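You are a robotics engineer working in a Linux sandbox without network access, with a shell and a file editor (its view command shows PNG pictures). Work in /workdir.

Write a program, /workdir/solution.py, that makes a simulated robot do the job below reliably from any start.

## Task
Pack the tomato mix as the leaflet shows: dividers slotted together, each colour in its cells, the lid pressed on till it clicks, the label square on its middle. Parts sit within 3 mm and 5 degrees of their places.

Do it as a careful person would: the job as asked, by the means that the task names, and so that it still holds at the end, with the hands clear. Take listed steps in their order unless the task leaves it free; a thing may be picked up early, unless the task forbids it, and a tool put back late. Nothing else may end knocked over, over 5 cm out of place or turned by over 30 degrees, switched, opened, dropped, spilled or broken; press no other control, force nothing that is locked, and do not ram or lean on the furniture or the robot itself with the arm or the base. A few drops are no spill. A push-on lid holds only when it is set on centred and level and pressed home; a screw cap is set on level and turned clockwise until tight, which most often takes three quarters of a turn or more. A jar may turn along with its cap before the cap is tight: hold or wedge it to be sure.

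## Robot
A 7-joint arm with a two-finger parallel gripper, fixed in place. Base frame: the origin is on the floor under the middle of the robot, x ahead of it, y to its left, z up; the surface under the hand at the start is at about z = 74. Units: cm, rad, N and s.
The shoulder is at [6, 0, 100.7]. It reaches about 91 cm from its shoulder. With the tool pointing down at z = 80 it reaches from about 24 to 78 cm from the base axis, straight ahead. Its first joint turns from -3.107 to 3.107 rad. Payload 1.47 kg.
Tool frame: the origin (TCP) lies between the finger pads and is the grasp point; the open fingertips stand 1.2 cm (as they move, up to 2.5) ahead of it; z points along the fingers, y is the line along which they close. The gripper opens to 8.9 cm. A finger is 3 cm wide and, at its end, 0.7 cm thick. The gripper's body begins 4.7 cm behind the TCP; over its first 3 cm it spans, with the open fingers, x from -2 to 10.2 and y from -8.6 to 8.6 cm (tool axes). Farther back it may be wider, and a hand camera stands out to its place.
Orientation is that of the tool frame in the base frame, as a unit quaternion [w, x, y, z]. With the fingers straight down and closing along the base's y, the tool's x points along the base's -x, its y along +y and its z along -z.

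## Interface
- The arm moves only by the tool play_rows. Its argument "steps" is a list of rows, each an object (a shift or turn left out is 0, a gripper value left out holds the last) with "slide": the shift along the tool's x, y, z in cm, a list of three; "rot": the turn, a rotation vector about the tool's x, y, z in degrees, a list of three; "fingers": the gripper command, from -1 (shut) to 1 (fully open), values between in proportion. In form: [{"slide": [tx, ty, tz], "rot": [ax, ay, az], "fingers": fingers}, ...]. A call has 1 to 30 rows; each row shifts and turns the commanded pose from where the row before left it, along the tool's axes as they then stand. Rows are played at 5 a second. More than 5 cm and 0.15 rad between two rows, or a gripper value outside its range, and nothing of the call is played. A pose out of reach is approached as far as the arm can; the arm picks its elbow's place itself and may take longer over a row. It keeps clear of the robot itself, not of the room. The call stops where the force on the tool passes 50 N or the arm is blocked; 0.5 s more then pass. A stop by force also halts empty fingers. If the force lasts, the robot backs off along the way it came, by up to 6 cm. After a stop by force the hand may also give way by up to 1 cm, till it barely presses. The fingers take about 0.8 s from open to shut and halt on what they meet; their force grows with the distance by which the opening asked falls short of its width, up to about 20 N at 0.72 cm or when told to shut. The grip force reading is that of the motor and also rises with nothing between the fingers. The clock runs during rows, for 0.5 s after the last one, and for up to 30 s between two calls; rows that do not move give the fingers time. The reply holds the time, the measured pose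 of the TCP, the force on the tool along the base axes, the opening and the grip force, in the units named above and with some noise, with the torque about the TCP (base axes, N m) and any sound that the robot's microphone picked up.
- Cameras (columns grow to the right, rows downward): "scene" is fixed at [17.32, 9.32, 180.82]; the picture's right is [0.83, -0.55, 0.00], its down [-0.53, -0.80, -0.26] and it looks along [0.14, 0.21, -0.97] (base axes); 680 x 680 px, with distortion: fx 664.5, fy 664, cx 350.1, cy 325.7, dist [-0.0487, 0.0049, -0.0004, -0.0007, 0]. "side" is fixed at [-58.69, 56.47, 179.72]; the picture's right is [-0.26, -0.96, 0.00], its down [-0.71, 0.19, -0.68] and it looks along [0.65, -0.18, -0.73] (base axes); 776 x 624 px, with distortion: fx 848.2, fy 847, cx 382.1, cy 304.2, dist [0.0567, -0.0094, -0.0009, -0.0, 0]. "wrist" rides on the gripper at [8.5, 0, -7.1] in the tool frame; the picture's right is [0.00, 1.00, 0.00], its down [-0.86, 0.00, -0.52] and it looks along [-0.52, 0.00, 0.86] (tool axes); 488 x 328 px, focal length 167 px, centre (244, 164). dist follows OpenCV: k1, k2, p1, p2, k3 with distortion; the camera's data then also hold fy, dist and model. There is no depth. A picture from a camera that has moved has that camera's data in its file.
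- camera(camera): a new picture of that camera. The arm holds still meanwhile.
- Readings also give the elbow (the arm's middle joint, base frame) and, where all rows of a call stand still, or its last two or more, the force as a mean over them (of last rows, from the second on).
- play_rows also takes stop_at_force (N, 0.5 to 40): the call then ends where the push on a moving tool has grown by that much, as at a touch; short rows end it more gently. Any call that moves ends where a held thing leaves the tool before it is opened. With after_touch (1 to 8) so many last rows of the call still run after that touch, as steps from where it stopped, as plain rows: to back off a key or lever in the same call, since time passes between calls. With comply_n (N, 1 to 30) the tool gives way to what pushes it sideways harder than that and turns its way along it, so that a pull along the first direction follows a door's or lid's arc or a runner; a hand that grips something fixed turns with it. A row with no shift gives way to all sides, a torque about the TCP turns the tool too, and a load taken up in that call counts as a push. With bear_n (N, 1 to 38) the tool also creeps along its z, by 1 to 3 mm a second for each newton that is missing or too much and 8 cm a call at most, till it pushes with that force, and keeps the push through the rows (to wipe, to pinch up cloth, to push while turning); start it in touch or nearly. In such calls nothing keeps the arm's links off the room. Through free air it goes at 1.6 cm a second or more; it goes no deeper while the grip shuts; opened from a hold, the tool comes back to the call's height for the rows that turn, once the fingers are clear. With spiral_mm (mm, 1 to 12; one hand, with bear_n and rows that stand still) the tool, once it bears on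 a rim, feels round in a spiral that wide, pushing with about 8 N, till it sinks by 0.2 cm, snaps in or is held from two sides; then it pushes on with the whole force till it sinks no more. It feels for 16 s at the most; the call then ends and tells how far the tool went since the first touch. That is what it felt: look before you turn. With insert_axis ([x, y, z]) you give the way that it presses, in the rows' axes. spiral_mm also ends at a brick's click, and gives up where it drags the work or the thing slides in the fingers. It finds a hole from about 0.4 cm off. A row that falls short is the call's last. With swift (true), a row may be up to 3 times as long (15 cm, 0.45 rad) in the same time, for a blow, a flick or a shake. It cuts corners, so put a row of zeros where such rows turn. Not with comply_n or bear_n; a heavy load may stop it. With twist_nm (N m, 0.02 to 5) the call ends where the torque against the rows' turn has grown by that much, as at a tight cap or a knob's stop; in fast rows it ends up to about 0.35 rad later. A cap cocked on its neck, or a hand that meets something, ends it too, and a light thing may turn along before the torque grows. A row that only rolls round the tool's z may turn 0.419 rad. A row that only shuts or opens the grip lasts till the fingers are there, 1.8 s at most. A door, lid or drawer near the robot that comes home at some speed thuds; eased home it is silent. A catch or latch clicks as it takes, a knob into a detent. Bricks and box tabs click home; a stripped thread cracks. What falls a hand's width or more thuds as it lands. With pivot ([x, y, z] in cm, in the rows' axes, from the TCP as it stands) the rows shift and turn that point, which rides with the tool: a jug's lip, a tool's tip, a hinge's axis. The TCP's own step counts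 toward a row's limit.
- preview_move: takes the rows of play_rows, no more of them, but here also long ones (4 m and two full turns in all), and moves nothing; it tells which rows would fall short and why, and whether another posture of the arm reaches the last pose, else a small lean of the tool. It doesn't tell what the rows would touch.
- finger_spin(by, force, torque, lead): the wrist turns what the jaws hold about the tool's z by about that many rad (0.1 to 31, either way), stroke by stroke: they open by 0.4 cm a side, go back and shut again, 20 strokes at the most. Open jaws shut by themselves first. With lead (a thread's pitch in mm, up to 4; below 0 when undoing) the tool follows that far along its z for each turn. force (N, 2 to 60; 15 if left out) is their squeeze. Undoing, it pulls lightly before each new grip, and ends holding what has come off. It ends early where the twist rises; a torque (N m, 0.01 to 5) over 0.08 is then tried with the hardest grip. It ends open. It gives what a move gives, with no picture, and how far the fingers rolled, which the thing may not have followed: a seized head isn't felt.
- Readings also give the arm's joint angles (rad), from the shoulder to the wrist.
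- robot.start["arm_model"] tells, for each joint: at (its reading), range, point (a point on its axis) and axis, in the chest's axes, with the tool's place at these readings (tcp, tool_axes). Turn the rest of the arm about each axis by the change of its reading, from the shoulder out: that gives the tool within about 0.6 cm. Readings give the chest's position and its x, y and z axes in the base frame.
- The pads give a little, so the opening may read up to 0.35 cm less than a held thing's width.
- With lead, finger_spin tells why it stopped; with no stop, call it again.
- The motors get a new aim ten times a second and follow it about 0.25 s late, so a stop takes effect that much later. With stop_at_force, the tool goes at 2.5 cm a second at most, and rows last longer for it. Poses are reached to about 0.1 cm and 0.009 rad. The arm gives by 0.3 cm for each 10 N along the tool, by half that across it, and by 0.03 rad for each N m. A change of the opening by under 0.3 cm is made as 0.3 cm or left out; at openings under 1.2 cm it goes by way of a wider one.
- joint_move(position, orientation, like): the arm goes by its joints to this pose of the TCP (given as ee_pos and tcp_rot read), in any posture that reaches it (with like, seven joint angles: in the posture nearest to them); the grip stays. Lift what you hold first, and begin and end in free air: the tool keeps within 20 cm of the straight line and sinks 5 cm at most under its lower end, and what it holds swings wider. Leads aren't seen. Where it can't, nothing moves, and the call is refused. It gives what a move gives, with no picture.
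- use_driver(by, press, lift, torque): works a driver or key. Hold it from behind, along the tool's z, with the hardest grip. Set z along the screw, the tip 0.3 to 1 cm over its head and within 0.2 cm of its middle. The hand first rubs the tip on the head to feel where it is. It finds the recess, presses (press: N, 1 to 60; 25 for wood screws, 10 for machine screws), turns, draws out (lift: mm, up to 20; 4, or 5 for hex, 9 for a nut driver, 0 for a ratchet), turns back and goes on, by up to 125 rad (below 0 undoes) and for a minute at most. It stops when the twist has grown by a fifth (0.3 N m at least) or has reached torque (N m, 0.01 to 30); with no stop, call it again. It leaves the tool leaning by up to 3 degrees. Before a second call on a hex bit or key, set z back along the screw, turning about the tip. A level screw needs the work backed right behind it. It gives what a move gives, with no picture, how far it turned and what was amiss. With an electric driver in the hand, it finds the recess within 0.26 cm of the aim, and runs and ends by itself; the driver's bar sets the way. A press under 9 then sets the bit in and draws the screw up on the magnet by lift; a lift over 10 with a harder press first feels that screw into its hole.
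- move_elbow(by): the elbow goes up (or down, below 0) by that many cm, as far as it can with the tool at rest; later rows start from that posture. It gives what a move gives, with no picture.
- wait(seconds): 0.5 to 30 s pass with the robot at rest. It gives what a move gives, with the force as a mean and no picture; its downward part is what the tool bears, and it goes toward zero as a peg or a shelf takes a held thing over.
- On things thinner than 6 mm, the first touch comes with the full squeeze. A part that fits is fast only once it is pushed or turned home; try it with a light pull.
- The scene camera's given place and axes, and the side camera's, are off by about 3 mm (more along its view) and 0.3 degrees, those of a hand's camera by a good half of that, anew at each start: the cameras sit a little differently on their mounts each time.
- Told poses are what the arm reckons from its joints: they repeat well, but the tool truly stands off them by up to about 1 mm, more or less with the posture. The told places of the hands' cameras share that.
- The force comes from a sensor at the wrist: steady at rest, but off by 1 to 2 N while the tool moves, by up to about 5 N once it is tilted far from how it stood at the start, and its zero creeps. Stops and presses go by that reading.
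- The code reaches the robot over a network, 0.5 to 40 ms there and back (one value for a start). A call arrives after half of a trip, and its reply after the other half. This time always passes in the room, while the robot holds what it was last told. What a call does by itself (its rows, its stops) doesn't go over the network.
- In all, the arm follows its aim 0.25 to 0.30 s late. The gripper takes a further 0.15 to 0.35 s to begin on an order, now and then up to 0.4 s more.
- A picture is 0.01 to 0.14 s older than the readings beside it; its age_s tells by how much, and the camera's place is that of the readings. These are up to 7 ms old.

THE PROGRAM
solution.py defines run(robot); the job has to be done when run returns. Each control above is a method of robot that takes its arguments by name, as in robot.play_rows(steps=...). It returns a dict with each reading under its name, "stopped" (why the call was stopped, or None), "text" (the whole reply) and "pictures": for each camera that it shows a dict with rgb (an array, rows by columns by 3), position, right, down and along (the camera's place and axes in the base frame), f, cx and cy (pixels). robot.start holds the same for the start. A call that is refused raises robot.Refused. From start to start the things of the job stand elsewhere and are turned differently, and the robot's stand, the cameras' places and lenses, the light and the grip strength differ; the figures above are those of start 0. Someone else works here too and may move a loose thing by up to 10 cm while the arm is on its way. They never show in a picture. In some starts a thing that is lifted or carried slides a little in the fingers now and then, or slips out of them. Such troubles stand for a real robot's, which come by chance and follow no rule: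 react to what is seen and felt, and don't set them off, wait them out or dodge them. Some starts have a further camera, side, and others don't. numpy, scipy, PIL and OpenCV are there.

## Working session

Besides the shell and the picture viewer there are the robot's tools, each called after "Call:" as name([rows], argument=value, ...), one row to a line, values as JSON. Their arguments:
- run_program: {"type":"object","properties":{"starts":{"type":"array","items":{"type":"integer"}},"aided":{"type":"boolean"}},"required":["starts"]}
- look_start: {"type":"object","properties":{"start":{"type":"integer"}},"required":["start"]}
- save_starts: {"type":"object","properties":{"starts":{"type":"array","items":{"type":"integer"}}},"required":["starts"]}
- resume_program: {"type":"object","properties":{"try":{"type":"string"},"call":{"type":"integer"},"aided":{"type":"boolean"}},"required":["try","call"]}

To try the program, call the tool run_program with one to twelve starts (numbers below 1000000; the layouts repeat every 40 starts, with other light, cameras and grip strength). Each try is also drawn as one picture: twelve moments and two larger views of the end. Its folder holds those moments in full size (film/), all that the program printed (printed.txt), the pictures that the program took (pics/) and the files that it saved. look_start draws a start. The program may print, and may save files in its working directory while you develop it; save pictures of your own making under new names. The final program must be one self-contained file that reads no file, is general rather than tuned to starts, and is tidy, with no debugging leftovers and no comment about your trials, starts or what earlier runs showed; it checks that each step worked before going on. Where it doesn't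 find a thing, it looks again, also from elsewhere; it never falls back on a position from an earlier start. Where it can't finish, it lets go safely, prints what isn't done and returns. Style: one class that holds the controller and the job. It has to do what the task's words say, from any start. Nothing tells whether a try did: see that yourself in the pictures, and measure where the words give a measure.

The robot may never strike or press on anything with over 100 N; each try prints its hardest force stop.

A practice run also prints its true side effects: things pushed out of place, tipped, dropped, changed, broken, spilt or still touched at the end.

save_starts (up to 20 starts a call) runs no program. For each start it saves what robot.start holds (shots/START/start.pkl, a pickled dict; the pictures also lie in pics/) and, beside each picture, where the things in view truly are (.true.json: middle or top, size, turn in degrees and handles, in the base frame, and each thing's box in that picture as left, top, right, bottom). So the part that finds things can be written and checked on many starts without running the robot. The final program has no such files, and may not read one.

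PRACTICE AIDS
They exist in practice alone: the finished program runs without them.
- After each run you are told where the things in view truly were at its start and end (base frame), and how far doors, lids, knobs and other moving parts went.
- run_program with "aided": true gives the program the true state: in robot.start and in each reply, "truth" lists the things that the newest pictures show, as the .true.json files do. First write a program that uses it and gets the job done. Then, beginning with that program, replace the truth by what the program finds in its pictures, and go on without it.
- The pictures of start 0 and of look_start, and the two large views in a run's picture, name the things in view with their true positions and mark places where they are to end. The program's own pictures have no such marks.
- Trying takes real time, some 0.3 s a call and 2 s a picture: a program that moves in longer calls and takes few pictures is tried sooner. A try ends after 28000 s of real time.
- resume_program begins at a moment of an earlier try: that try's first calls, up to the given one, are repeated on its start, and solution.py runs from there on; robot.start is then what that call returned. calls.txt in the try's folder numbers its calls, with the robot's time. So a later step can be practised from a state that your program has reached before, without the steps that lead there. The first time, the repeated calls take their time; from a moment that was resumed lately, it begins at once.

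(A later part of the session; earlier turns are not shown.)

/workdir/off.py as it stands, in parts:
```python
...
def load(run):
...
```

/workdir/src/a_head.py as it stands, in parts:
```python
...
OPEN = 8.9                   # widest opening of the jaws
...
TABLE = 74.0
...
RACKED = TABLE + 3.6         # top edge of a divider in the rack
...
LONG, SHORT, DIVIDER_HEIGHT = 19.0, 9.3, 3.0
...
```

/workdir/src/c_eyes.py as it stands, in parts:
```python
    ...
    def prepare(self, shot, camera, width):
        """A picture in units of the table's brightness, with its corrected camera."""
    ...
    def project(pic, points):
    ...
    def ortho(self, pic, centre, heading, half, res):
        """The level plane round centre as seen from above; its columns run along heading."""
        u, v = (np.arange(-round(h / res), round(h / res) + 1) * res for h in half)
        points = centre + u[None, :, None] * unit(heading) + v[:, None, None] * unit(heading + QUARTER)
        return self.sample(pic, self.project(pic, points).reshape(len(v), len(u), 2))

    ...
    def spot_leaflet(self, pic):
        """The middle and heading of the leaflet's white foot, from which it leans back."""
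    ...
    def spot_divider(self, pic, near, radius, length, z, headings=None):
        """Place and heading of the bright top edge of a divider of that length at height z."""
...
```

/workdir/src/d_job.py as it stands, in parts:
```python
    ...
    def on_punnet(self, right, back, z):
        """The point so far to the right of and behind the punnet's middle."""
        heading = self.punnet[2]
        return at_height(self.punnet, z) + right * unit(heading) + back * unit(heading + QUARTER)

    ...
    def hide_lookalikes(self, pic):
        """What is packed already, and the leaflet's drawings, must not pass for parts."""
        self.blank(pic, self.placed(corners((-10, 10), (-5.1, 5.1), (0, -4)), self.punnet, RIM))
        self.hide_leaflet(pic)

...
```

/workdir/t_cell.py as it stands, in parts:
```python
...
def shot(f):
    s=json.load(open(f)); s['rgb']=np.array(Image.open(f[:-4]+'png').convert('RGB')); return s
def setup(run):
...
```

Call:
run_program(starts=[128,129,130,131,132,133,134,135,136,137,138,139])

```text
start 128: the program ran to its end; ended at 525 s after 390 calls; force stops 0; side effects: none; picture: runs/079_start128/film.png
truly, at the start (base frame, cm): long divider middle [75.7, 12.4, 76.1], turned -64.0 degrees; short divider middle [64.9, 7.1, 76.1], turned -64.0 degrees; short divider middle [68.5, 8.9, 76.1], turned -64.0 degrees; short divider middle [72.1, 10.6, 76.1], turned -64.0 degrees; cocktail tomato middle [36.2, 45.0, 76.0], turned -135.0 degrees; cocktail tomato middle [41.0, 59.5, 76.0], turned -88.0 degrees; cocktail tomato middle [26.6, 44.9, 76.0], turned -41.0 degrees; cocktail tomato middle [41.0, 49.8, 76.0], turned 6.0 degrees; cocktail tomato middle [45.8, 54.7, 76.0], turned 53.0 degrees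; cocktail tomato middle [31.4, 49.8, 76.0], turned 100.0 degrees; cocktail tomato middle [36.2, 54.6, 76.0], turned 147.0 degrees; cocktail tomato middle [31.5, 40.2, 76.0], turned -166.0 degrees; tomato label middle [35.7, 69.8, 81.0], turned -35.0 degrees; domed lid middle [89.4, 24.4, 75.0], turned -146.0 degrees; pulp tray middle [36.2, 49.8, 74.7], turned -45.0 degrees; cell punnet middle [55.1, 37.5, 76.6], turned -45.0 degrees
truly, at the end (base frame, cm): long divider middle [55.2, 37.6, 76.5], turned -45.0 degrees; short divider middle [51.8, 41.1, 76.5], turned 45.0 degrees; short divider middle [58.6, 34.2, 76.5], turned 45.0 degrees; short divider middle [55.2, 37.6, 76.5], turned 45.0 degrees; cocktail tomato middle [48.3, 41.1, 76.6], turned -143.0 degrees; cocktail tomato middle [61.9, 34.2, 76.6], turned -96.0 degrees; cocktail tomato middle [51.8, 44.5, 76.6], turned -64.0 degrees; cocktail tomato middle [58.5, 30.9, 76.6], turned -4.0 degrees; cocktail tomato middle [55.2, 34.2, 76.6], turned 47.0 degrees; cocktail tomato middle [55.2, 41.0, 76.6], turned 79.0 degrees; cocktail tomato middle [58.5, 37.7, 76.6], turned 130.0 degrees; cocktail tomato middle [51.8, 37.8, 76.6], turned -175.0 degrees; tomato label middle [55.1, 37.7, 80.0], turned -45.0 degrees; domed lid middle [55.2, 37.6, 79.0], turned 135.0 degrees; cell punnet middle [55.2, 37.6, 76.6], turned -45.0 degrees; pulp tray middle [36.2, 49.8, 74.7], turned -45.0 degrees
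The tomato mix is packed.

start 129: the program ran to its end; ended at 472 s after 336 calls; force stops 0; side effects: none; picture: runs/079_start129/film.png
truly, at the start (base frame, cm): long divider middle [55.8, 21.9, 76.1], turned -29.0 degrees; short divider middle [50.0, 11.3, 76.1], turned -29.0 degrees; short divider middle [51.9, 14.8, 76.1], turned -29.0 degrees; short divider middle [53.9, 18.4, 76.1], turned -29.0 degrees; cocktail tomato middle [15.4, 57.8, 76.0], turned -133.0 degrees; cocktail tomato middle [19.7, 72.4, 76.0], turned -86.0 degrees; cocktail tomato middle [5.7, 57.5, 76.0], turned -39.0 degrees; cocktail tomato middle [20.0, 62.8, 76.0], turned 8.0 degrees; cocktail tomato middle [24.7, 67.7, 76.0], turned 55.0 degrees; cocktail tomato middle [10.4, 62.5, 76.0], turned 102.0 degrees; cocktail tomato middle [15.1, 67.4, 76.0], turned 149.0 degrees; cocktail tomato middle [10.7, 52.9, 76.0], turned -164.0 degrees; tomato label middle [6.4, 72.1, 81.0], turned -23.0 degrees; domed lid middle [61.2, 32.2, 75.0], turned -45.0 degrees; pulp tray middle [15.2, 62.6, 74.7], turned -43.0 degrees
truly, at the end (base frame, cm): long divider middle [34.0, 44.6, 76.5], turned 135.0 degrees; short divider middle [37.5, 41.1, 76.5], turned 45.0 degrees; short divider middle [34.0, 44.5, 76.5], turned 45.0 degrees; short divider middle [30.6, 47.9, 76.5], turned 45.0 degrees; cocktail tomato middle [27.3, 47.9, 76.6], turned -176.0 degrees; cocktail tomato middle [40.9, 41.1, 76.6], turned -122.0 degrees; cocktail tomato middle [30.7, 51.3, 76.6], turned -86.0 degrees; cocktail tomato middle [37.4, 37.7, 76.6], turned -33.0 degrees; cocktail tomato middle [34.1, 41.1, 76.6], turned 24.0 degrees; cocktail tomato middle [34.1, 47.9, 76.6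], turned 60.0 degrees; cocktail tomato middle [37.5, 44.5, 76.6], turned 119.0 degrees; cocktail tomato middle [30.6, 44.5, 76.6], turned 149.0 degrees; tomato label middle [34.1, 44.4, 80.0], turned -45.0 degrees; domed lid middle [34.0, 44.5, 79.0], turned 135.0 degrees; cell punnet middle [34.0, 44.5, 76.6], turned -45.0 degrees; leaflet middle [54.5, 65.9, 87.3], turned -51.0 degrees
The tomato mix is packed.

start 130: the program ran to its end; ended at 551 s after 382 calls; force stops 0; side effects: none; picture: runs/079_start130/film.png
truly, at the start (base frame, cm): long divider middle [58.4, 9.6, 76.1], turned -52.0 degrees; short divider middle [48.9, 2.2, 76.1], turned -52.0 degrees; short divider middle [52.1, 4.7, 76.1], turned -52.0 degrees; short divider middle [55.2, 7.1, 76.1], turned -52.0 degrees; cocktail tomato middle [17.7, 44.0, 76.0], turned -135.0 degrees; cocktail tomato middle [22.6, 58.4, 76.0], turned -88.0 degrees; cocktail tomato middle [8.1, 44.0, 76.0], turned -41.0 degrees; cocktail tomato middle [22.5, 48.8, 76.0], turned 6.0 degrees; cocktail tomato middle [27.4, 53.6, 76.0], turned 53.0 degrees; cocktail tomato middle [12.9, 48.8, 76.0], turned 100.0 degrees; cocktail tomato middle [17.7, 53.6, 76.0], turned 147.0 degrees; cocktail tomato middle [12.9, 39.2, 76.0], turned -166.0 degrees; tomato label middle [19.5, 69.2, 81.0], turned -18.0 degrees; domed lid middle [68.0, 23.9, 75.0], turned -74.0 degrees; pulp tray middle [17.7, 48.8, 74.7], turned -45.0 degrees; cell punnet middle [37.5, 33.9, 76.6], turned -45.0 degrees
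truly, at the end (base frame, cm): long divider middle [37.5, 34.1, 76.5], turned 135.0 degrees; short divider middle [37.5, 34.1, 76.5], turned 45.0 degrees; short divider middle [34.1, 37.6, 76.5], turned 45.0 degrees; short divider middle [40.9, 30.7, 76.5], turned -135.0 degrees; cocktail tomato middle [30.8, 37.5, 76.6], turned -171.0 degrees; cocktail tomato middle [44.1, 30.8, 76.6], turned -118.0 degrees; cocktail tomato middle [34.1, 41.0, 76.6], turned -85.0 degrees; cocktail tomato middle [40.8, 27.4, 76.6], turned -29.0 degrees; cocktail tomato middle [37.4, 30.8, 76.6], turned 30.0 degrees; cocktail tomato middle [37.5, 37.5, 76.6], turned 63.0 degrees; cocktail tomato middle [40.9, 34.1, 76.6], turned 118.0 degrees; cocktail tomato middle [34.1, 34.2, 76.6], turned 153.0 degrees; tomato label middle [37.4, 34.0, 80.0], turned -45.0 degrees; domed lid middle [37.5, 34.1, 79.0], turned -45.0 degrees; cell punnet middle [37.5, 34.1, 76.6], turned -45.0 degrees; pulp tray middle [17.7, 48.8, 74.7], turned -45.0 degrees
short divider 3: it slipped out of the fingers
The tomato mix is packed.

start 131: the program ran to its end; ended at 457 s after 337 calls; force stops 0; side effects: none; picture: runs/079_start131/film.png
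truly, at the start (base frame, cm): long divider middle [51.8, 14.5, 76.1], turned -58.0 degrees; short divider middle [41.6, 8.2, 76.1], turned -58.0 degrees; short divider middle [45.0, 10.3, 76.1], turned -58.0 degrees; short divider middle [48.4, 12.4, 76.1], turned -58.0 degrees; cocktail tomato middle [15.1, 52.9, 76.0], turned -123.0 degrees; cocktail tomato middle [16.7, 68.0, 76.0], turned -76.0 degrees; cocktail tomato middle [5.7, 50.8, 76.0], turned -29.0 degrees; cocktail tomato middle [18.8, 58.6, 76.0], turned 18.0 degrees; cocktail tomato middle [22.5, 64.3, 76.0], turned 65.0 degrees; cocktail tomato middle [9.4, 56.5, 76.0], turned 112.0 degrees; cocktail tomato middle [13.1, 62.3, 76.0], turned 159.0 degrees; cocktail tomato middle [11.5, 47.1, 76.0], turned -154.0 degrees; tomato label middle [-1.6, 65.6, 81.0], turned -17.0 degrees; domed lid middle [67.0, 30.3, 75.0], turned -164.0 degrees; cell punnet middle [30.4, 41.0, 76.6], turned -45.0 degrees; divider rack middle [46.7, 11.3, 74.7], turned -58.0 degrees
truly, at the end (base frame, cm): long divider middle [30.4, 41.3, 76.5], turned 135.0 degrees; short divider middle [30.4, 41.2, 76.5], turned 45.0 degrees; short divider middle [33.8, 37.8, 76.5], turned 45.0 degrees; short divider middle [27.0, 44.7, 76.5], turned 45.0 degrees; cocktail tomato middle [23.6, 44.7, 76.6], turned -160.0 degrees; cocktail tomato middle [37.2, 37.9, 76.6], turned -110.0 degrees; cocktail tomato middle [27.0, 48.0, 76.6], turned -71.0 degrees; cocktail tomato middle [33.7, 34.5, 76.6], turned -17.0 degrees; cocktail tomato middle [30.3, 37.9, 76.6], turned 37.0 degrees; cocktail tomato middle [30.4, 44.8, 76.6], turned 73.0 degrees; cocktail tomato middle [33.7, 41.2, 76.6], turned 115.0 degrees; cocktail tomato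 middle [27.1, 41.2, 76.6], turned 167.0 degrees; tomato label middle [30.4, 41.2, 80.0], turned -45.0 degrees; domed lid middle [30.4, 41.2, 79.0], turned -45.0 degrees; cell punnet middle [30.4, 41.2, 76.6], turned -45.0 degrees; pulp tray middle [14.1, 57.6, 74.7], turned -33.0 degrees
The tomato mix is packed.

start 132: the program ran to its end; ended at 469 s after 335 calls; force stops 0; side effects: none; picture: runs/079_start132/film.png
truly, at the start (base frame, cm): long divider middle [58.4, 9.1, 76.1], turned -65.0 degrees; short divider middle [47.5, 4.1, 76.1], turned -65.0 degrees; short divider middle [51.1, 5.7, 76.1], turned -65.0 degrees; short divider middle [54.7, 7.4, 76.1], turned -65.0 degrees; cocktail tomato middle [22.6, 48.2, 76.0], turned -137.0 degrees; cocktail tomato middle [27.9, 62.4, 76.0], turned -90.0 degrees; cocktail tomato middle [13.0, 48.6, 76.0], turned -43.0 degrees; cocktail tomato middle [27.6, 52.8, 76.0], turned 4.0 degrees; cocktail tomato middle [32.6, 57.5, 76.0], turned 51.0 degrees; cocktail tomato middle [18.0, 53.2, 76.0], turned 98.0 degrees; cocktail tomato middle [23.0, 57.8, 76.0], turned 145.0 degrees; cocktail tomato middle [17.6, 43.6, 76.0], turned -168.0 degrees; tomato label middle [16.6, 65.2, 81.0], turned -11.0 degrees; domed lid middle [63.1, 22.1, 75.0], turned -47.0 degrees; cell punnet middle [37.5, 33.9, 76.6], turned -45.0 degrees; divider rack middle [52.9, 6.6, 74.7], turned -65.0 degrees
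truly, at the end (base frame, cm): long divider middle [37.5, 34.2, 76.5], turned 135.0 degrees; short divider middle [34.1, 37.6, 76.5], turned 45.0 degrees; short divider middle [40.9, 30.7, 76.5], turned 45.0 degrees; short divider middle [37.5, 34.2, 76.5], turned 45.0 degrees; cocktail tomato middle [30.7, 37.6, 76.6], turned -167.0 degrees; cocktail tomato middle [44.2, 30.7, 76.6], turned -116.0 degrees; cocktail tomato middle [34.1, 40.9, 76.6], turned -79.0 degrees; cocktail tomato middle [40.9, 27.4, 76.6], turned -23.0 degrees; cocktail tomato middle [37.5, 30.7, 76.6], turned 32.0 degrees; cocktail tomato middle [37.5, 37.5, 76.6], turned 66.0 degrees; cocktail tomato middle [40.9, 34.2, 76.6], turned 117.0 degrees; cocktail tomato middle [34.2, 34.2, 76.6], turned 158.0 degrees; tomato label middle [37.4, 34.0, 80.0], turned -45.0 degrees; domed lid middle [37.5, 34.1, 79.0], turned 135.0 degrees; cell punnet middle [37.5, 34.1, 76.6], turned -45.0 degrees; pulp tray middle [22.8, 53.0, 74.7], turned -47.0 degrees
The tomato mix is packed.

start 133: the program ran to its end; ended at 466 s after 338 calls; force stops 0; side effects: none; picture: runs/079_start133/film.png
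truly, at the start (base frame, cm): long divider middle [43.3, -24.5, 76.1], turned -109.0 degrees; short divider middle [32.0, -20.6, 76.1], turned -109.0 degrees; short divider middle [35.8, -21.9, 76.1], turned -109.0 degrees; short divider middle [39.6, -23.2, 76.1], turned -109.0 degrees; cocktail tomato middle [45.3, 22.3, 76.0], turned 178.0 degrees; cocktail tomato middle [59.1, 28.5, 76.0], turned -135.0 degrees; cocktail tomato middle [38.8, 29.3, 76.0], turned -88.0 degrees; cocktail tomato middle [52.1, 22.0, 76.0], turned -41.0 degrees; cocktail tomato middle [58.9, 21.7, 76.0], turned 6.0 degrees; cocktail tomato middle [45.6, 29.0, 76.0], turned 53.0 degrees; cocktail tomato middle [52.4, 28.8, 76.0], turned 100.0 degrees; cocktail tomato middle [38.5, 22.5, 76.0], turned 147.0 degrees; tomato label middle [51.0, 42.2, 81.0], turned -62.0 degrees; domed lid middle [60.5, -12.0, 75.0], turned 71.0 degrees; pulp tray middle [48.8, 25.5, 74.7], turned -92.0 degrees; cell punnet middle [45.5, 2.5, 76.6], turned -90.0 degrees
truly, at the end (base frame, cm): long divider middle [45.7, 2.6, 76.5], turned 90.0 degrees; short divider middle [45.7, 7.4, 76.5], turned 0.0 degrees; short divider middle [45.7, -2.3, 76.5], turned 0.0 degrees; short divider middle [45.6, 2.5, 76.5], turned 0.0 degrees; cocktail tomato middle [43.3, 9.8, 76.6], turned 141.0 degrees; cocktail tomato middle [48.0, -4.6, 76.6], turned -165.0 degrees; cocktail tomato middle [48.0, 9.8, 76.6], turned -132.0 degrees; cocktail tomato middle [43.3, -4.6, 76.6], turned -73.0 degrees; cocktail tomato middle [43.2, 0.1, 76.6], turned -17.0 degrees; cocktail tomato middle [48.0, 5.0, 76.6], turned 15.0 degrees; cocktail tomato middle [48.0, 0.2, 76.6], turned 73.0 degrees; cocktail tomato middle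 [43.3, 5.0, 76.6], turned 107.0 degrees; tomato label middle [45.6, 2.6, 80.0], turned -90.0 degrees; domed lid middle [45.7, 2.5, 79.0], turned 90.0 degrees; cell punnet middle [45.7, 2.5, 76.6], turned -90.0 degrees; pulp tray middle [48.8, 25.5, 74.7], turned -92.0 degrees
The tomato mix is packed.

start 134: the program ran to its end; ended at 516 s after 381 calls; force stops 0; side effects: none; picture: runs/079_start134/film.png
truly, at the start (base frame, cm): long divider middle [68.4, 18.5, 76.1], turned -35.0 degrees; short divider middle [61.5, 8.7, 76.1], turned -35.0 degrees; short divider middle [63.8, 12.0, 76.1], turned -35.0 degrees; short divider middle [66.1, 15.2, 76.1], turned -35.0 degrees; cocktail tomato middle [33.8, 50.4, 76.0], turned -135.0 degrees; cocktail tomato middle [38.6, 64.8, 76.0], turned -88.0 degrees; cocktail tomato middle [24.1, 50.4, 76.0], turned -41.0 degrees; cocktail tomato middle [38.6, 55.2, 76.0], turned 6.0 degrees; cocktail tomato middle [43.4, 60.0, 76.0], turned 53.0 degrees; cocktail tomato middle [29.0, 55.2, 76.0], turned 100.0 degrees; cocktail tomato middle [33.8, 60.0, 76.0], turned 147.0 degrees; cocktail tomato middle [28.9, 45.6, 76.0], turned -166.0 degrees; tomato label middle [29.5, 71.5, 81.0], turned -23.0 degrees; domed lid middle [84.5, 32.7, 75.0], turned -20.0 degrees; cell punnet middle [51.6, 41.0, 76.6], turned -45.0 degrees; divider rack middle [65.0, 13.6, 74.7], turned -35.0 degrees
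truly, at the end (base frame, cm): long divider middle [51.7, 41.2, 76.5], turned -45.0 degrees; short divider middle [48.3, 44.6, 76.5], turned 45.0 degrees; short divider middle [51.8, 41.1, 76.5], turned 45.0 degrees; short divider middle [55.2, 37.7, 76.5], turned 45.0 degrees; cocktail tomato middle [45.0, 44.5, 76.6], turned -151.0 degrees; cocktail tomato middle [58.6, 37.7, 76.6], turned -103.0 degrees; cocktail tomato middle [48.5, 47.9, 76.6], turned -62.0 degrees; cocktail tomato middle [55.2, 34.3, 76.6], turned -8.0 degrees; cocktail tomato middle [51.8, 37.7, 76.6], turned 44.0 degrees; cocktail tomato middle [51.8, 44.6, 76.6], turned 82.0 degrees; cocktail tomato middle [55.2, 41.1, 76.6], turned 125.0 degrees; cocktail tomato middle [48.4, 41.2, 76.6], turned 177.0 degrees; tomato label middle [51.8, 41.2, 80.0], turned -45.0 degrees; domed lid middle [51.7, 41.1, 79.0], turned -45.0 degrees; cell punnet middle [51.7, 41.1, 76.6], turned -45.0 degrees; pulp tray middle [33.8, 55.2, 74.7], turned -45.0 degrees
long divider: it slipped out of the fingers
The tomato mix is packed.

start 135: the program ran to its end; ended at 471 s after 335 calls; force stops 0; side effects: none; picture: runs/079_start135/film.png
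truly, at the start (base frame, cm): long divider middle [57.7, 16.6, 76.1], turned -47.0 degrees; short divider middle [48.9, 8.4, 76.1], turned -47.0 degrees; short divider middle [51.8, 11.1, 76.1], turned -47.0 degrees; short divider middle [54.7, 13.8, 76.1], turned -47.0 degrees; cocktail tomato middle [22.3, 51.8, 76.0], turned -136.0 degrees; cocktail tomato middle [27.3, 66.2, 76.0], turned -89.0 degrees; cocktail tomato middle [12.7, 51.9, 76.0], turned -42.0 degrees; cocktail tomato middle [27.2, 56.6, 76.0], turned 5.0 degrees; cocktail tomato middle [32.1, 61.3, 76.0], turned 52.0 degrees; cocktail tomato middle [17.6, 56.7, 76.0], turned 99.0 degrees; cocktail tomato middle [22.5, 61.4, 76.0], turned 146.0 degrees; cocktail tomato middle [17.5, 47.0, 76.0], turned -167.0 degrees; tomato label middle [16.6, 74.3, 81.0], turned -40.0 degrees; domed lid middle [62.1, 30.1, 75.0], turned -52.0 degrees; pulp tray middle [22.4, 56.6, 74.7], turned -46.0 degrees
truly, at the end (base frame, cm): long divider middle [37.4, 41.2, 76.5], turned 135.0 degrees; short divider middle [34.0, 44.7, 76.5], turned 45.0 degrees; short divider middle [37.5, 41.2, 76.5], turned 45.0 degrees; short divider middle [40.9, 37.8, 76.5], turned 45.0 degrees; cocktail tomato middle [30.8, 44.6, 76.6], turned -166.0 degrees; cocktail tomato middle [44.3, 37.8, 76.6], turned -116.0 degrees; cocktail tomato middle [34.0, 48.1, 76.6], turned -79.0 degrees; cocktail tomato middle [40.9, 34.5, 76.6], turned -23.0 degrees; cocktail tomato middle [37.5, 37.8, 76.6], turned 31.0 degrees; cocktail tomato middle [37.5, 44.7, 76.6], turned 66.0 degrees; cocktail tomato middle [40.9, 41.2, 76.6], turned 120.0 degrees; cocktail tomato middle [34.2, 41.3, 76.6], turned 159.0 degrees; tomato label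 middle [37.4, 41.3, 80.0], turned -45.0 degrees; domed lid middle [37.5, 41.2, 79.0], turned 135.0 degrees; cell punnet middle [37.5, 41.2, 76.6], turned -45.0 degrees; pulp tray middle [22.4, 56.6, 74.7], turned -46.0 degrees
The tomato mix is packed.

start 136: the program ran to its end; ended at 602 s after 418 calls; force stops 0; side effects: none; picture: runs/079_start136/film.png
truly, at the start (base frame, cm): long divider middle [46.6, -27.4, 76.1], turned -89.0 degrees; short divider middle [34.6, -27.5, 76.1], turned -89.0 degrees; short divider middle [38.6, -27.5, 76.1], turned -89.0 degrees; short divider middle [42.6, -27.4, 76.1], turned -89.0 degrees; cocktail tomato middle [41.2, 20.2, 76.0], turned 170.0 degrees; cocktail tomato middle [55.7, 24.6, 76.0], turned -143.0 degrees; cocktail tomato middle [35.6, 28.1, 76.0], turned -96.0 degrees; cocktail tomato middle [47.9, 19.0, 76.0], turned -49.0 degrees; cocktail tomato middle [54.6, 17.9, 76.0], turned -2.0 degrees; cocktail tomato middle [42.3, 26.9, 76.0], turned 45.0 degrees; cocktail tomato middle [49.0, 25.7, 76.0], turned 92.0 degrees; cocktail tomato middle [34.5, 21.4, 76.0], turned 139.0 degrees; tomato label middle [40.0, 41.8, 81.0], turned -106.0 degrees; domed lid middle [63.7, -37.7, 75.0], turned -128.0 degrees; narrow label dispenser middle [45.5, 40.2, 77.6], turned -106.0 degrees; pulp tray middle [45.1, 23.0, 74.7], turned -100.0 degrees
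truly, at the end (base frame, cm): long divider middle [45.6, -2.5, 76.5], turned -90.0 degrees; short divider middle [45.7, -2.5, 76.5], turned 0.0 degrees; short divider middle [45.6, -7.4, 76.5], turned 0.0 degrees; short divider middle [45.7, 2.4, 76.5], turned 0.0 degrees; cocktail tomato middle [43.3, 4.7, 76.6], turned 145.0 degrees; cocktail tomato middle [48.0, -9.8, 76.6], turned -171.0 degrees; cocktail tomato middle [48.0, 4.7, 76.6], turned -145.0 degrees; cocktail tomato middle [43.3, -9.8, 76.6], turned -68.0 degrees; cocktail tomato middle [43.2, -4.9, 76.6], turned -22.0 degrees; cocktail tomato middle [48.0, -0.2, 76.6], turned 6.0 degrees; cocktail tomato middle [48.1, -5.0, 76.6], turned 63.0 degrees; cocktail tomato middle [43.3, -0.2, 76.6], turned 109.0 degrees; tomato label middle [45.5, -2.5, 80.0], turned -90.0 degrees; domed lid middle [45.6, -2.5, 79.0], turned 90.0 degrees; cell punnet middle [45.6, -2.5, 76.6], turned -90.0 degrees; divider rack middle [40.4, -27.4, 74.7], turned -90.0 degrees
long divider: it slipped out of the fingers
long divider: it slipped out of the fingers
The tomato mix is packed.

start 137: the program ran to its end; ended at 510 s after 365 calls; force stops 0; side effects: none; picture: runs/079_start137/film.png
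truly, at the start (base frame, cm): long divider middle [68.1, 14.9, 76.1], turned -31.0 degrees; short divider middle [61.9, 4.6, 76.1], turned -31.0 degrees; short divider middle [64.0, 8.0, 76.1], turned -31.0 degrees; short divider middle [66.0, 11.5, 76.1], turned -31.0 degrees; cocktail tomato middle [30.4, 46.3, 76.0], turned -137.0 degrees; cocktail tomato middle [35.7, 60.6, 76.0], turned -90.0 degrees; cocktail tomato middle [20.8, 46.6, 76.0], turned -43.0 degrees; cocktail tomato middle [35.4, 51.0, 76.0], turned 4.0 degrees; cocktail tomato middle [40.3, 55.6, 76.0], turned 51.0 degrees; cocktail tomato middle [25.8, 51.3, 76.0], turned 98.0 degrees; cocktail tomato middle [30.7, 56.0, 76.0], turned 145.0 degrees; cocktail tomato middle [25.5, 41.7, 76.0], turned -168.0 degrees; tomato label middle [10.6, 59.4, 81.0], turned -38.0 degrees; domed lid middle [79.7, 25.4, 75.0], turned -37.0 degrees; pulp tray middle [30.6, 51.1, 74.7], turned -47.0 degrees; narrow label dispenser middle [14.2, 63.9, 77.6], turned -38.0 degrees
truly, at the end (base frame, cm): long divider middle [48.1, 37.4, 76.5], turned -45.0 degrees; short divider middle [44.7, 40.9, 76.5], turned 45.0 degrees; short divider middle [48.1, 37.5, 76.5], turned 45.0 degrees; short divider middle [51.6, 34.0, 76.5], turned 45.0 degrees; cocktail tomato middle [41.4, 40.9, 76.6], turned -155.0 degrees; cocktail tomato middle [54.9, 34.0, 76.6], turned -105.0 degrees; cocktail tomato middle [44.7, 44.3, 76.6], turned -64.0 degrees; cocktail tomato middle [51.5, 30.7, 76.6], turned -12.0 degrees; cocktail tomato middle [48.2, 34.1, 76.6], turned 42.0 degrees; cocktail tomato middle [48.2, 40.9, 76.6], turned 80.0 degrees; cocktail tomato middle [51.5, 37.4, 76.6], turned 119.0 degrees; cocktail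 tomato middle [44.6, 37.4, 76.6], turned 172.0 degrees; tomato label middle [48.0, 37.4, 80.0], turned -45.0 degrees; domed lid middle [48.1, 37.5, 79.0], turned -45.0 degrees; cell punnet middle [48.1, 37.5, 76.6], turned -45.0 degrees; pulp tray middle [30.6, 51.1, 74.7], turned -47.0 degrees
lid: the fingers missed it
The tomato mix is packed.

start 138: the program ran to its end; ended at 592 s after 426 calls; force stops 0; side effects: none; picture: runs/079_start138/film.png
truly, at the start (base frame, cm): long divider middle [62.3, 18.2, 76.1], turned -48.0 degrees; short divider middle [53.4, 10.2, 76.1], turned -48.0 degrees; short divider middle [56.4, 12.9, 76.1], turned -48.0 degrees; short divider middle [59.3, 15.6, 76.1], turned -48.0 degrees; cocktail tomato middle [31.1, 49.2, 76.0], turned -129.0 degrees; cocktail tomato middle [34.4, 64.0, 76.0], turned -82.0 degrees; cocktail tomato middle [21.5, 48.2, 76.0], turned -35.0 degrees; cocktail tomato middle [35.4, 54.4, 76.0], turned 12.0 degrees; cocktail tomato middle [39.7, 59.7, 76.0], turned 59.0 degrees; cocktail tomato middle [25.8, 53.5, 76.0], turned 106.0 degrees; cocktail tomato middle [30.1, 58.7, 76.0], turned 153.0 degrees; cocktail tomato middle [26.7, 43.9, 76.0], turned -160.0 degrees; tomato label middle [27.6, 70.8, 81.0], turned -39.0 degrees; domed lid middle [85.3, 31.7, 75.0], turned -92.0 degrees; cell punnet middle [48.1, 37.5, 76.6], turned -45.0 degrees; divider rack middle [57.8, 14.2, 74.7], turned -48.0 degrees
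truly, at the end (base frame, cm): long divider middle [48.2, 37.5, 76.5], turned -45.0 degrees; short divider middle [51.6, 34.1, 76.5], turned 45.0 degrees; short divider middle [44.8, 41.0, 76.5], turned 45.0 degrees; short divider middle [48.2, 37.5, 76.5], turned 45.0 degrees; cocktail tomato middle [41.5, 41.0, 76.6], turned -145.0 degrees; cocktail tomato middle [55.0, 34.1, 76.6], turned -97.0 degrees; cocktail tomato middle [45.0, 44.3, 76.6], turned -63.0 degrees; cocktail tomato middle [51.6, 30.8, 76.6], turned -5.0 degrees; cocktail tomato middle [48.3, 34.1, 76.6], turned 48.0 degrees; cocktail tomato middle [48.3, 41.0, 76.6], turned 81.0 degrees; cocktail tomato middle [51.6, 37.6, 76.6], turned 129.0 degrees; cocktail tomato middle [44.8, 37.6, 76.6], turned -178.0 degrees; tomato label middle [48.3, 37.6, 80.0], turned -45.0 degrees; domed lid middle [48.2, 37.5, 79.0], turned 135.0 degrees; cell punnet middle [48.2, 37.5, 76.6], turned -45.0 degrees; pulp tray middle [30.6, 53.9, 74.7], turned -39.0 degrees
long divider: it slipped out of the fingers
lid: it slipped out of the fingers
The tomato mix is packed.

start 139: the program ran to its end; ended at 1252 s after 746 calls; force stops 0; side effects: none; picture: runs/079_start139/film.png
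truly, at the start (base frame, cm): long divider middle [45.9, -28.0, 76.1], turned -95.0 degrees; short divider middle [34.0, -27.0, 76.1], turned -95.0 degrees; short divider middle [38.0, -27.3, 76.1], turned -95.0 degrees; short divider middle [42.0, -27.7, 76.1], turned -95.0 degrees; cocktail tomato middle [38.1, 21.8, 76.0], turned -177.0 degrees; cocktail tomato middle [51.3, 29.4, 76.0], turned -130.0 degrees; cocktail tomato middle [30.9, 28.2, 76.0], turned -83.0 degrees; cocktail tomato middle [44.9, 22.2, 76.0], turned -36.0 degrees; cocktail tomato middle [51.7, 22.6, 76.0], turned 11.0 degrees; cocktail tomato middle [37.7, 28.6, 76.0], turned 58.0 degrees; cocktail tomato middle [44.5, 29.0, 76.0], turned 105.0 degrees; cocktail tomato middle [31.3, 21.4, 76.0], turned 152.0 degrees; tomato label middle [45.7, 39.7, 81.0], turned -59.0 degrees; domed lid middle [56.1, -23.9, 75.0], turned -88.0 degrees; cell punnet middle [45.5, 2.5, 76.6], turned -90.0 degrees; pulp tray middle [41.3, 25.4, 74.7], turned -87.0 degrees
truly, at the end (base frame, cm): long divider middle [45.6, 2.5, 76.5], turned 90.0 degrees; short divider middle [33.8, -26.9, 76.1], turned -95.0 degrees; short divider middle [45.6, 2.5, 76.5], turned 0.0 degrees; short divider middle [45.6, 7.4, 76.5], turned 0.0 degrees; cocktail tomato middle [38.1, 21.8, 76.0], turned -177.0 degrees; cocktail tomato middle [51.3, 29.4, 76.0], turned -130.0 degrees; cocktail tomato middle [30.9, 28.2, 76.0], turned -83.0 degrees; cocktail tomato middle [44.9, 22.2, 76.0], turned -36.0 degrees; cocktail tomato middle [51.7, 22.6, 76.0], turned 11.0 degrees; cocktail tomato middle [37.7, 28.6, 76.0], turned 58.0 degrees; cocktail tomato middle [44.5, 29.0, 76.0], turned 105.0 degrees; cocktail tomato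 middle [31.3, 21.4, 76.0], turned 152.0 degrees; tomato label middle [45.7, 39.7, 81.0], turned -59.0 degrees; domed lid middle [56.1, -23.9, 75.0], turned -88.0 degrees; cell punnet middle [45.6, 2.5, 76.6], turned -90.0 degrees; pulp tray middle [41.3, 25.4, 74.7], turned -87.0 degrees
short divider 3: it is nowhere to be seen
short divider 3: the arm fell short of its aim
short divider 3: the fingers find no room round it
short divider 3: the fingers find no room round it
short divider 3: the fingers find no room round it
short divider 3: the fingers find no room round it
short divider 3: the fingers find no room round it
short divider 3: the fingers find no room round it
short divider 3: the arm fell short of its aim
short divider 3: the fingers find no room round it
short divider 3: the fingers find no room round it
short divider 3: the fingers find no room round it
Not done: short divider 3, red tomato in row 1, yellow tomato in row 1, green tomato in row 1, orange tomato in row 1, green tomato in row 2, orange tomato in row 2, red tomato in row 2, yellow tomato in row 2, lid, label square on the lid
```

View /workdir/runs/079_start139/film.png

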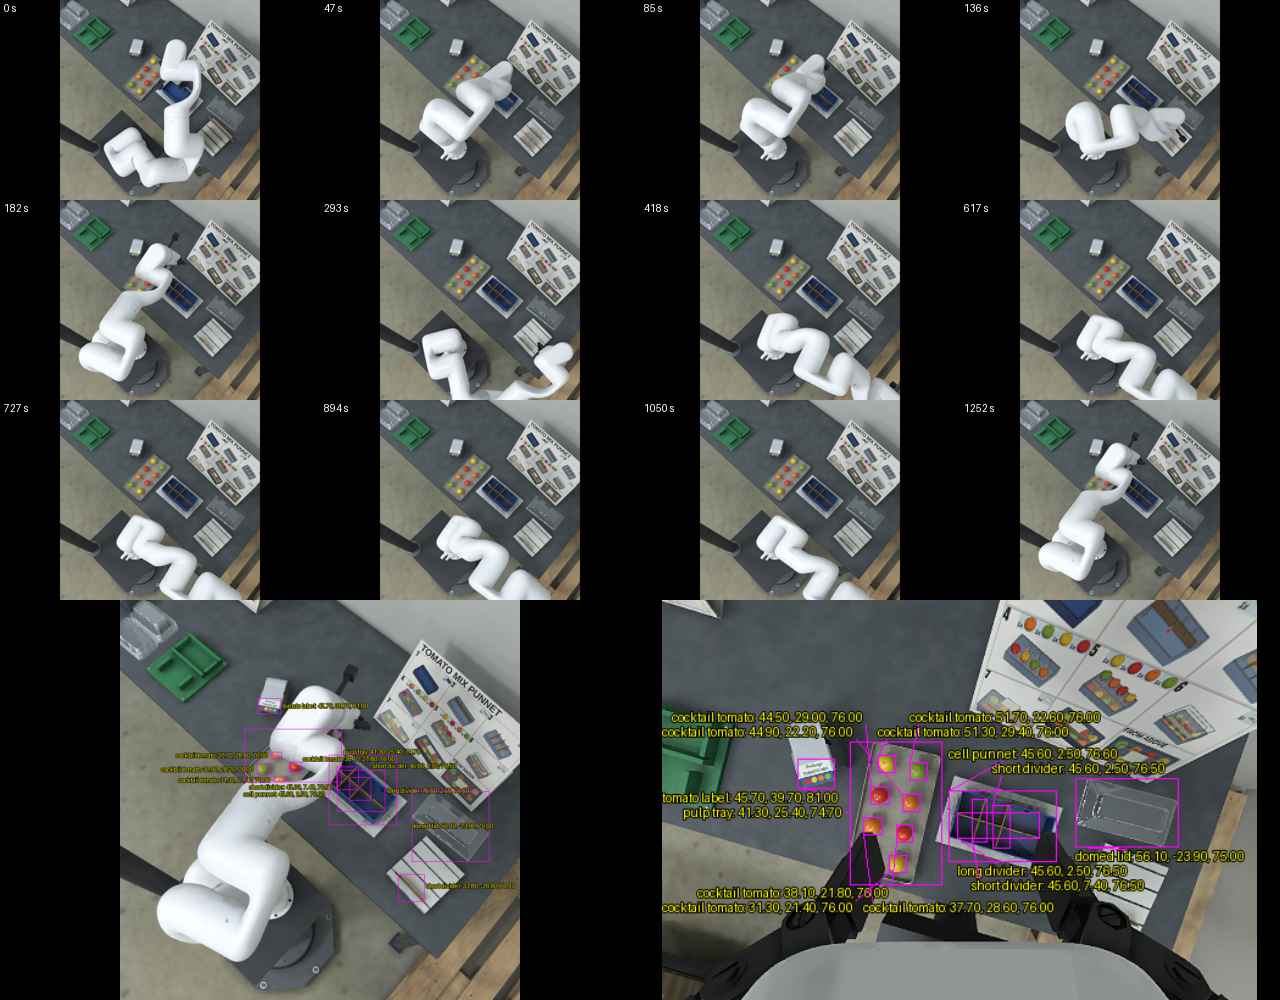

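```bash
cd /workdir && cp solution.py run_079.py; ls runs/079_start139/pics | grep png | head -50 | tr '\n' ' '; sed -n 88,175p runs/079_start139/calls.txt | awk '{printf "%s:%s ", $1, $4}'
```

```text
000_scene.png 000_side.png 000_wrist.png 003_wrist.png 007_scene.png 012_wrist.png 016_wrist.png 019_wrist.png 023_wrist.png 027_wrist.png 037_wrist.png 053_wrist.png 057_wrist.png 067_wrist.png 083_wrist.png 088_scene.png 092_wrist.png 096_wrist.png 100_wrist.png 103_wrist.png 107_wrist.png 116_wrist.png 131_wrist.png 136_scene.png 140_wrist.png 144_wrist.png 147_wrist.png 151_wrist.png 154_wrist.png 158_wrist.png 161_wrist.png 164_wrist.png 168_wrist.png 175_wrist.png 179_wrist.png 182_wrist.png 185_wrist.png 189_wrist.png 193_wrist.png 197_wrist.png 200_wrist.png 203_wrist.png 207_wrist.png 210_wrist.png 213_wrist.png 217_wrist.png 220_wrist.png 223_wrist.png 226_wrist.png 231_wrist.png 88:play_rows 89:play_rows 90:play_rows 91:play_rows 92:play_rows 93:play_rows 94:wait 95:camera 96:play_rows 97:play_rows 98:play_rows 99:play_rows 100:play_rows 101:play_rows 102:play_rows 103:play_rows 104:play_rows 105:play_rows 106:play_rows 107:wait 108:camera 109:play_rows 110:joint_move 111:wait 112:camera 113:joint_move 114:play_rows 115:wait 116:camera 117:play_rows 118:wait 119:camera 120:play_rows 121:wait 122:camera 123:play_rows 124:wait 125:camera 126:play_rows 127:wait 128:camera 129:play_rows 130:wait 131:camera 132:play_rows 133:wait 134:camera 135:play_rows 136:wait 137:camera 138:play_rows 139:wait 140:camera 141:play_rows 142:play_rows 143:play_rows 144:joint_move 145:play_rows 146:wait 147:camera 148:play_rows 149:wait 150:camera 151:play_rows 152:wait 153:camera 154:play_rows 155:wait 156:camera 157:play_rows 158:wait 159:camera 160:play_rows 161:play_rows 162:wait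 163:camera 164:play_rows 165:wait 166:camera 167:play_rows 168:wait 169:camera 170:play_rows 171:wait 172:camera 173:play_rows 174:wait 175:camera 
```

```bash
cd /workdir && python3 - <<'E'
import cv2,numpy as np,json
d='runs/079_start139/pics/'
ims=[]
for n in ('057','100','103','140','144','147','151','154','158'):
    im=cv2.imread(d+n+'_wrist.png'); j=json.load(open(d+n+'_wrist.json')); print(n,j['position'],j['along'])
    cv2.putText(im,n,(5,20),0,.7,(0,255,255),2); ims.append(im)
cv2.imwrite('v/f139.png',np.vstack([np.hstack(ims[k:k+3]) for k in(0,3,6)]))
E
```

```text
057 [40.36, -31.47, 90.8] [0.018, 0.5178, -0.8554]
100 [42.91, 44.51, 90.66] [0.2253, -0.4692, -0.8539]
103 [49.93, -14.42, 118.97] [-0.0485, 0.0158, -0.9987]
140 [64.4, 6.68, 90.75] [-0.0922, -0.5124, -0.8538]
144 [50.16, 12.85, 119.13] [-0.0404, -0.0111, -0.9991]
147 [25.77, -6.11, 90.95] [-0.0589, 0.5107, -0.8577]
151 [42.72, 44.1, 90.79] [0.2539, -0.4492, -0.8567]
154 [49.96, -14.24, 119.05] [-0.0433, 0.0097, -0.999]
158 [26.17, 5.49, 90.9] [-0.0977, -0.5054, -0.8574]
```

View /workdir/v/f139.png

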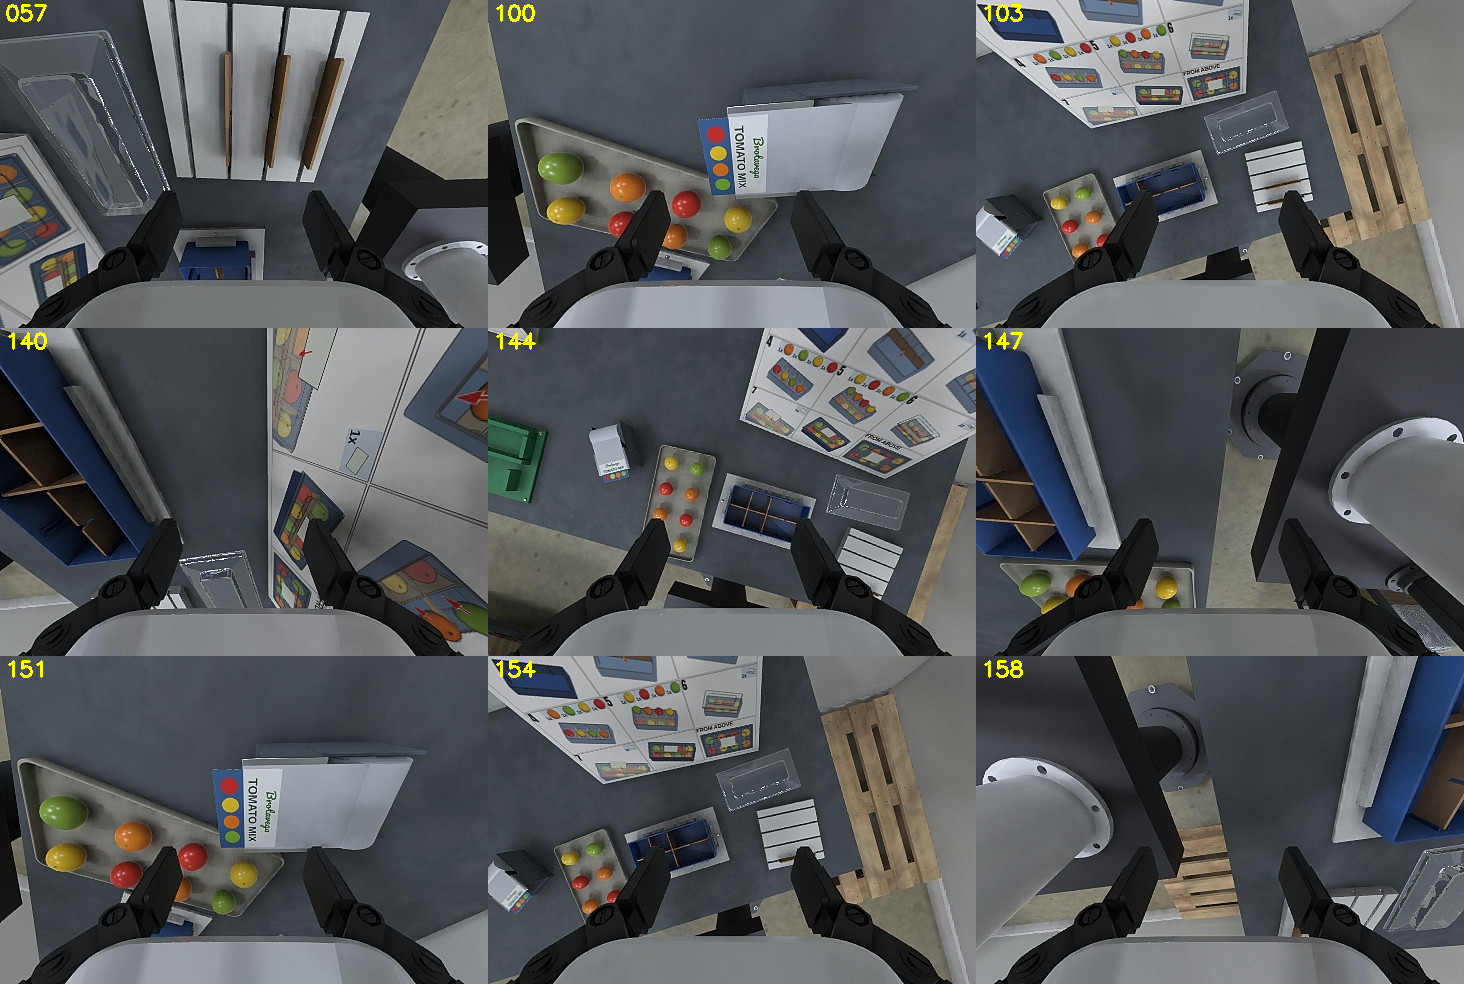

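```bash
cd /workdir && cat > t139.py <<'E'
from t_cell import *
P,S,F=setup('079_start139'); print(P.punnet)
d='runs/079_start139/pics/'; ims=[]
for n in ('007','088','136'):
    s=shot(d+n+'_scene.json'); pic=P.prepare(s,'scene',OPEN); P.leaflet=P.spot_leaflet(pic); print(n,s['position'],P.gains['scene'],P.leaflet)
    P.hide_lookalikes(pic)
    for near,r in((P.on_punnet(0,0,TABLE),52),(np.array([34,-27,0.]),2)):
        print('  ',P.spot_divider(pic,near,r,SHORT,RACKED))
    uv=P.project(pic,np.array([38,-27.3,77.]))[0].astype(int)
    ims.append(cv2.resize(s['rgb'][uv[1]-70:uv[1]+70,uv[0]-70:uv[0]+70],None,fx=3.5,fy=3.5,interpolation=cv2.INTER_CUBIC))
    rgb,seen=P.ortho(pic,np.array([34,-27,RACKED]),np.radians(-95),(6,2),.2); print(rgb[:,25:35].mean(1).T)
cv2.imwrite('v/f139.png',np.hstack(ims)[...,::-1])
E
python3 t139.py
```

```text
[45.42  2.42 -1.57]
007 [1.96, -23.94, 209.07] [63.75 65.15 66.59] (array([64.14, -4.71, 74.  ]), np.float64(-1.6773684980931187))
   (array([ 40.56, -28.03,  77.6 ]), np.float64(1.53588974175501))
   None
[[3.22 3.22 3.2  3.19 3.19 3.17 3.17 3.17 3.17 3.19 3.17 3.14 3.12 3.11 3.08 3.05 3.01 2.96 2.88 2.81 2.73]
 [3.19 3.2  3.17 3.16 3.16 3.15 3.14 3.15 3.15 3.16 3.15 3.12 3.11 3.08 3.05 3.02 3.   2.95 2.88 2.81 2.73]
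 [3.16 3.17 3.15 3.15 3.15 3.14 3.13 3.13 3.13 3.14 3.14 3.1  3.08 3.06 3.04 3.01 2.98 2.94 2.87 2.8  2.71]]
088 [1.96, -23.94, 209.07] [63.75 65.15 66.59] (array([64.14, -4.71, 74.  ]), np.float64(-1.6773684980931187))
   (array([ 55.17, -46.84,  77.6 ]), np.float64(0.6981317007977318))
   None
[[3.24 3.26 3.22 3.22 3.2  3.18 3.18 3.18 3.18 3.19 3.18 3.17 3.14 3.11 3.08 3.04 2.99 2.93 2.86 2.79 2.71]
 [3.22 3.22 3.19 3.19 3.17 3.15 3.15 3.15 3.15 3.16 3.16 3.14 3.12 3.09 3.07 3.01 2.97 2.92 2.86 2.79 2.7 ]
 [3.18 3.19 3.17 3.16 3.15 3.13 3.15 3.14 3.14 3.14 3.13 3.12 3.1  3.07 3.04 3.   2.95 2.9  2.83 2.76 2.67]]
136 [1.96, -23.94, 209.07] [63.75 65.15 66.59] (array([64.14, -4.71, 74.  ]), np.float64(-1.6773684980931187))
   (array([63.95,  3.82, 77.6 ]), np.float64(1.3962634015954636))
   None
[[3.24 3.23 3.21 3.2  3.19 3.2  3.2  3.18 3.19 3.18 3.17 3.15 3.14 3.13 3.11 3.06 3.01 2.97 2.93 2.87 2.78]
 [3.21 3.2  3.2  3.18 3.17 3.18 3.17 3.16 3.16 3.15 3.15 3.14 3.12 3.11 3.09 3.05 3.01 2.96 2.92 2.87 2.79]
 [3.18 3.17 3.17 3.16 3.15 3.16 3.16 3.14 3.14 3.13 3.13 3.12 3.09 3.08 3.07 3.04 3.   2.96 2.9  2.85 2.77]]
```

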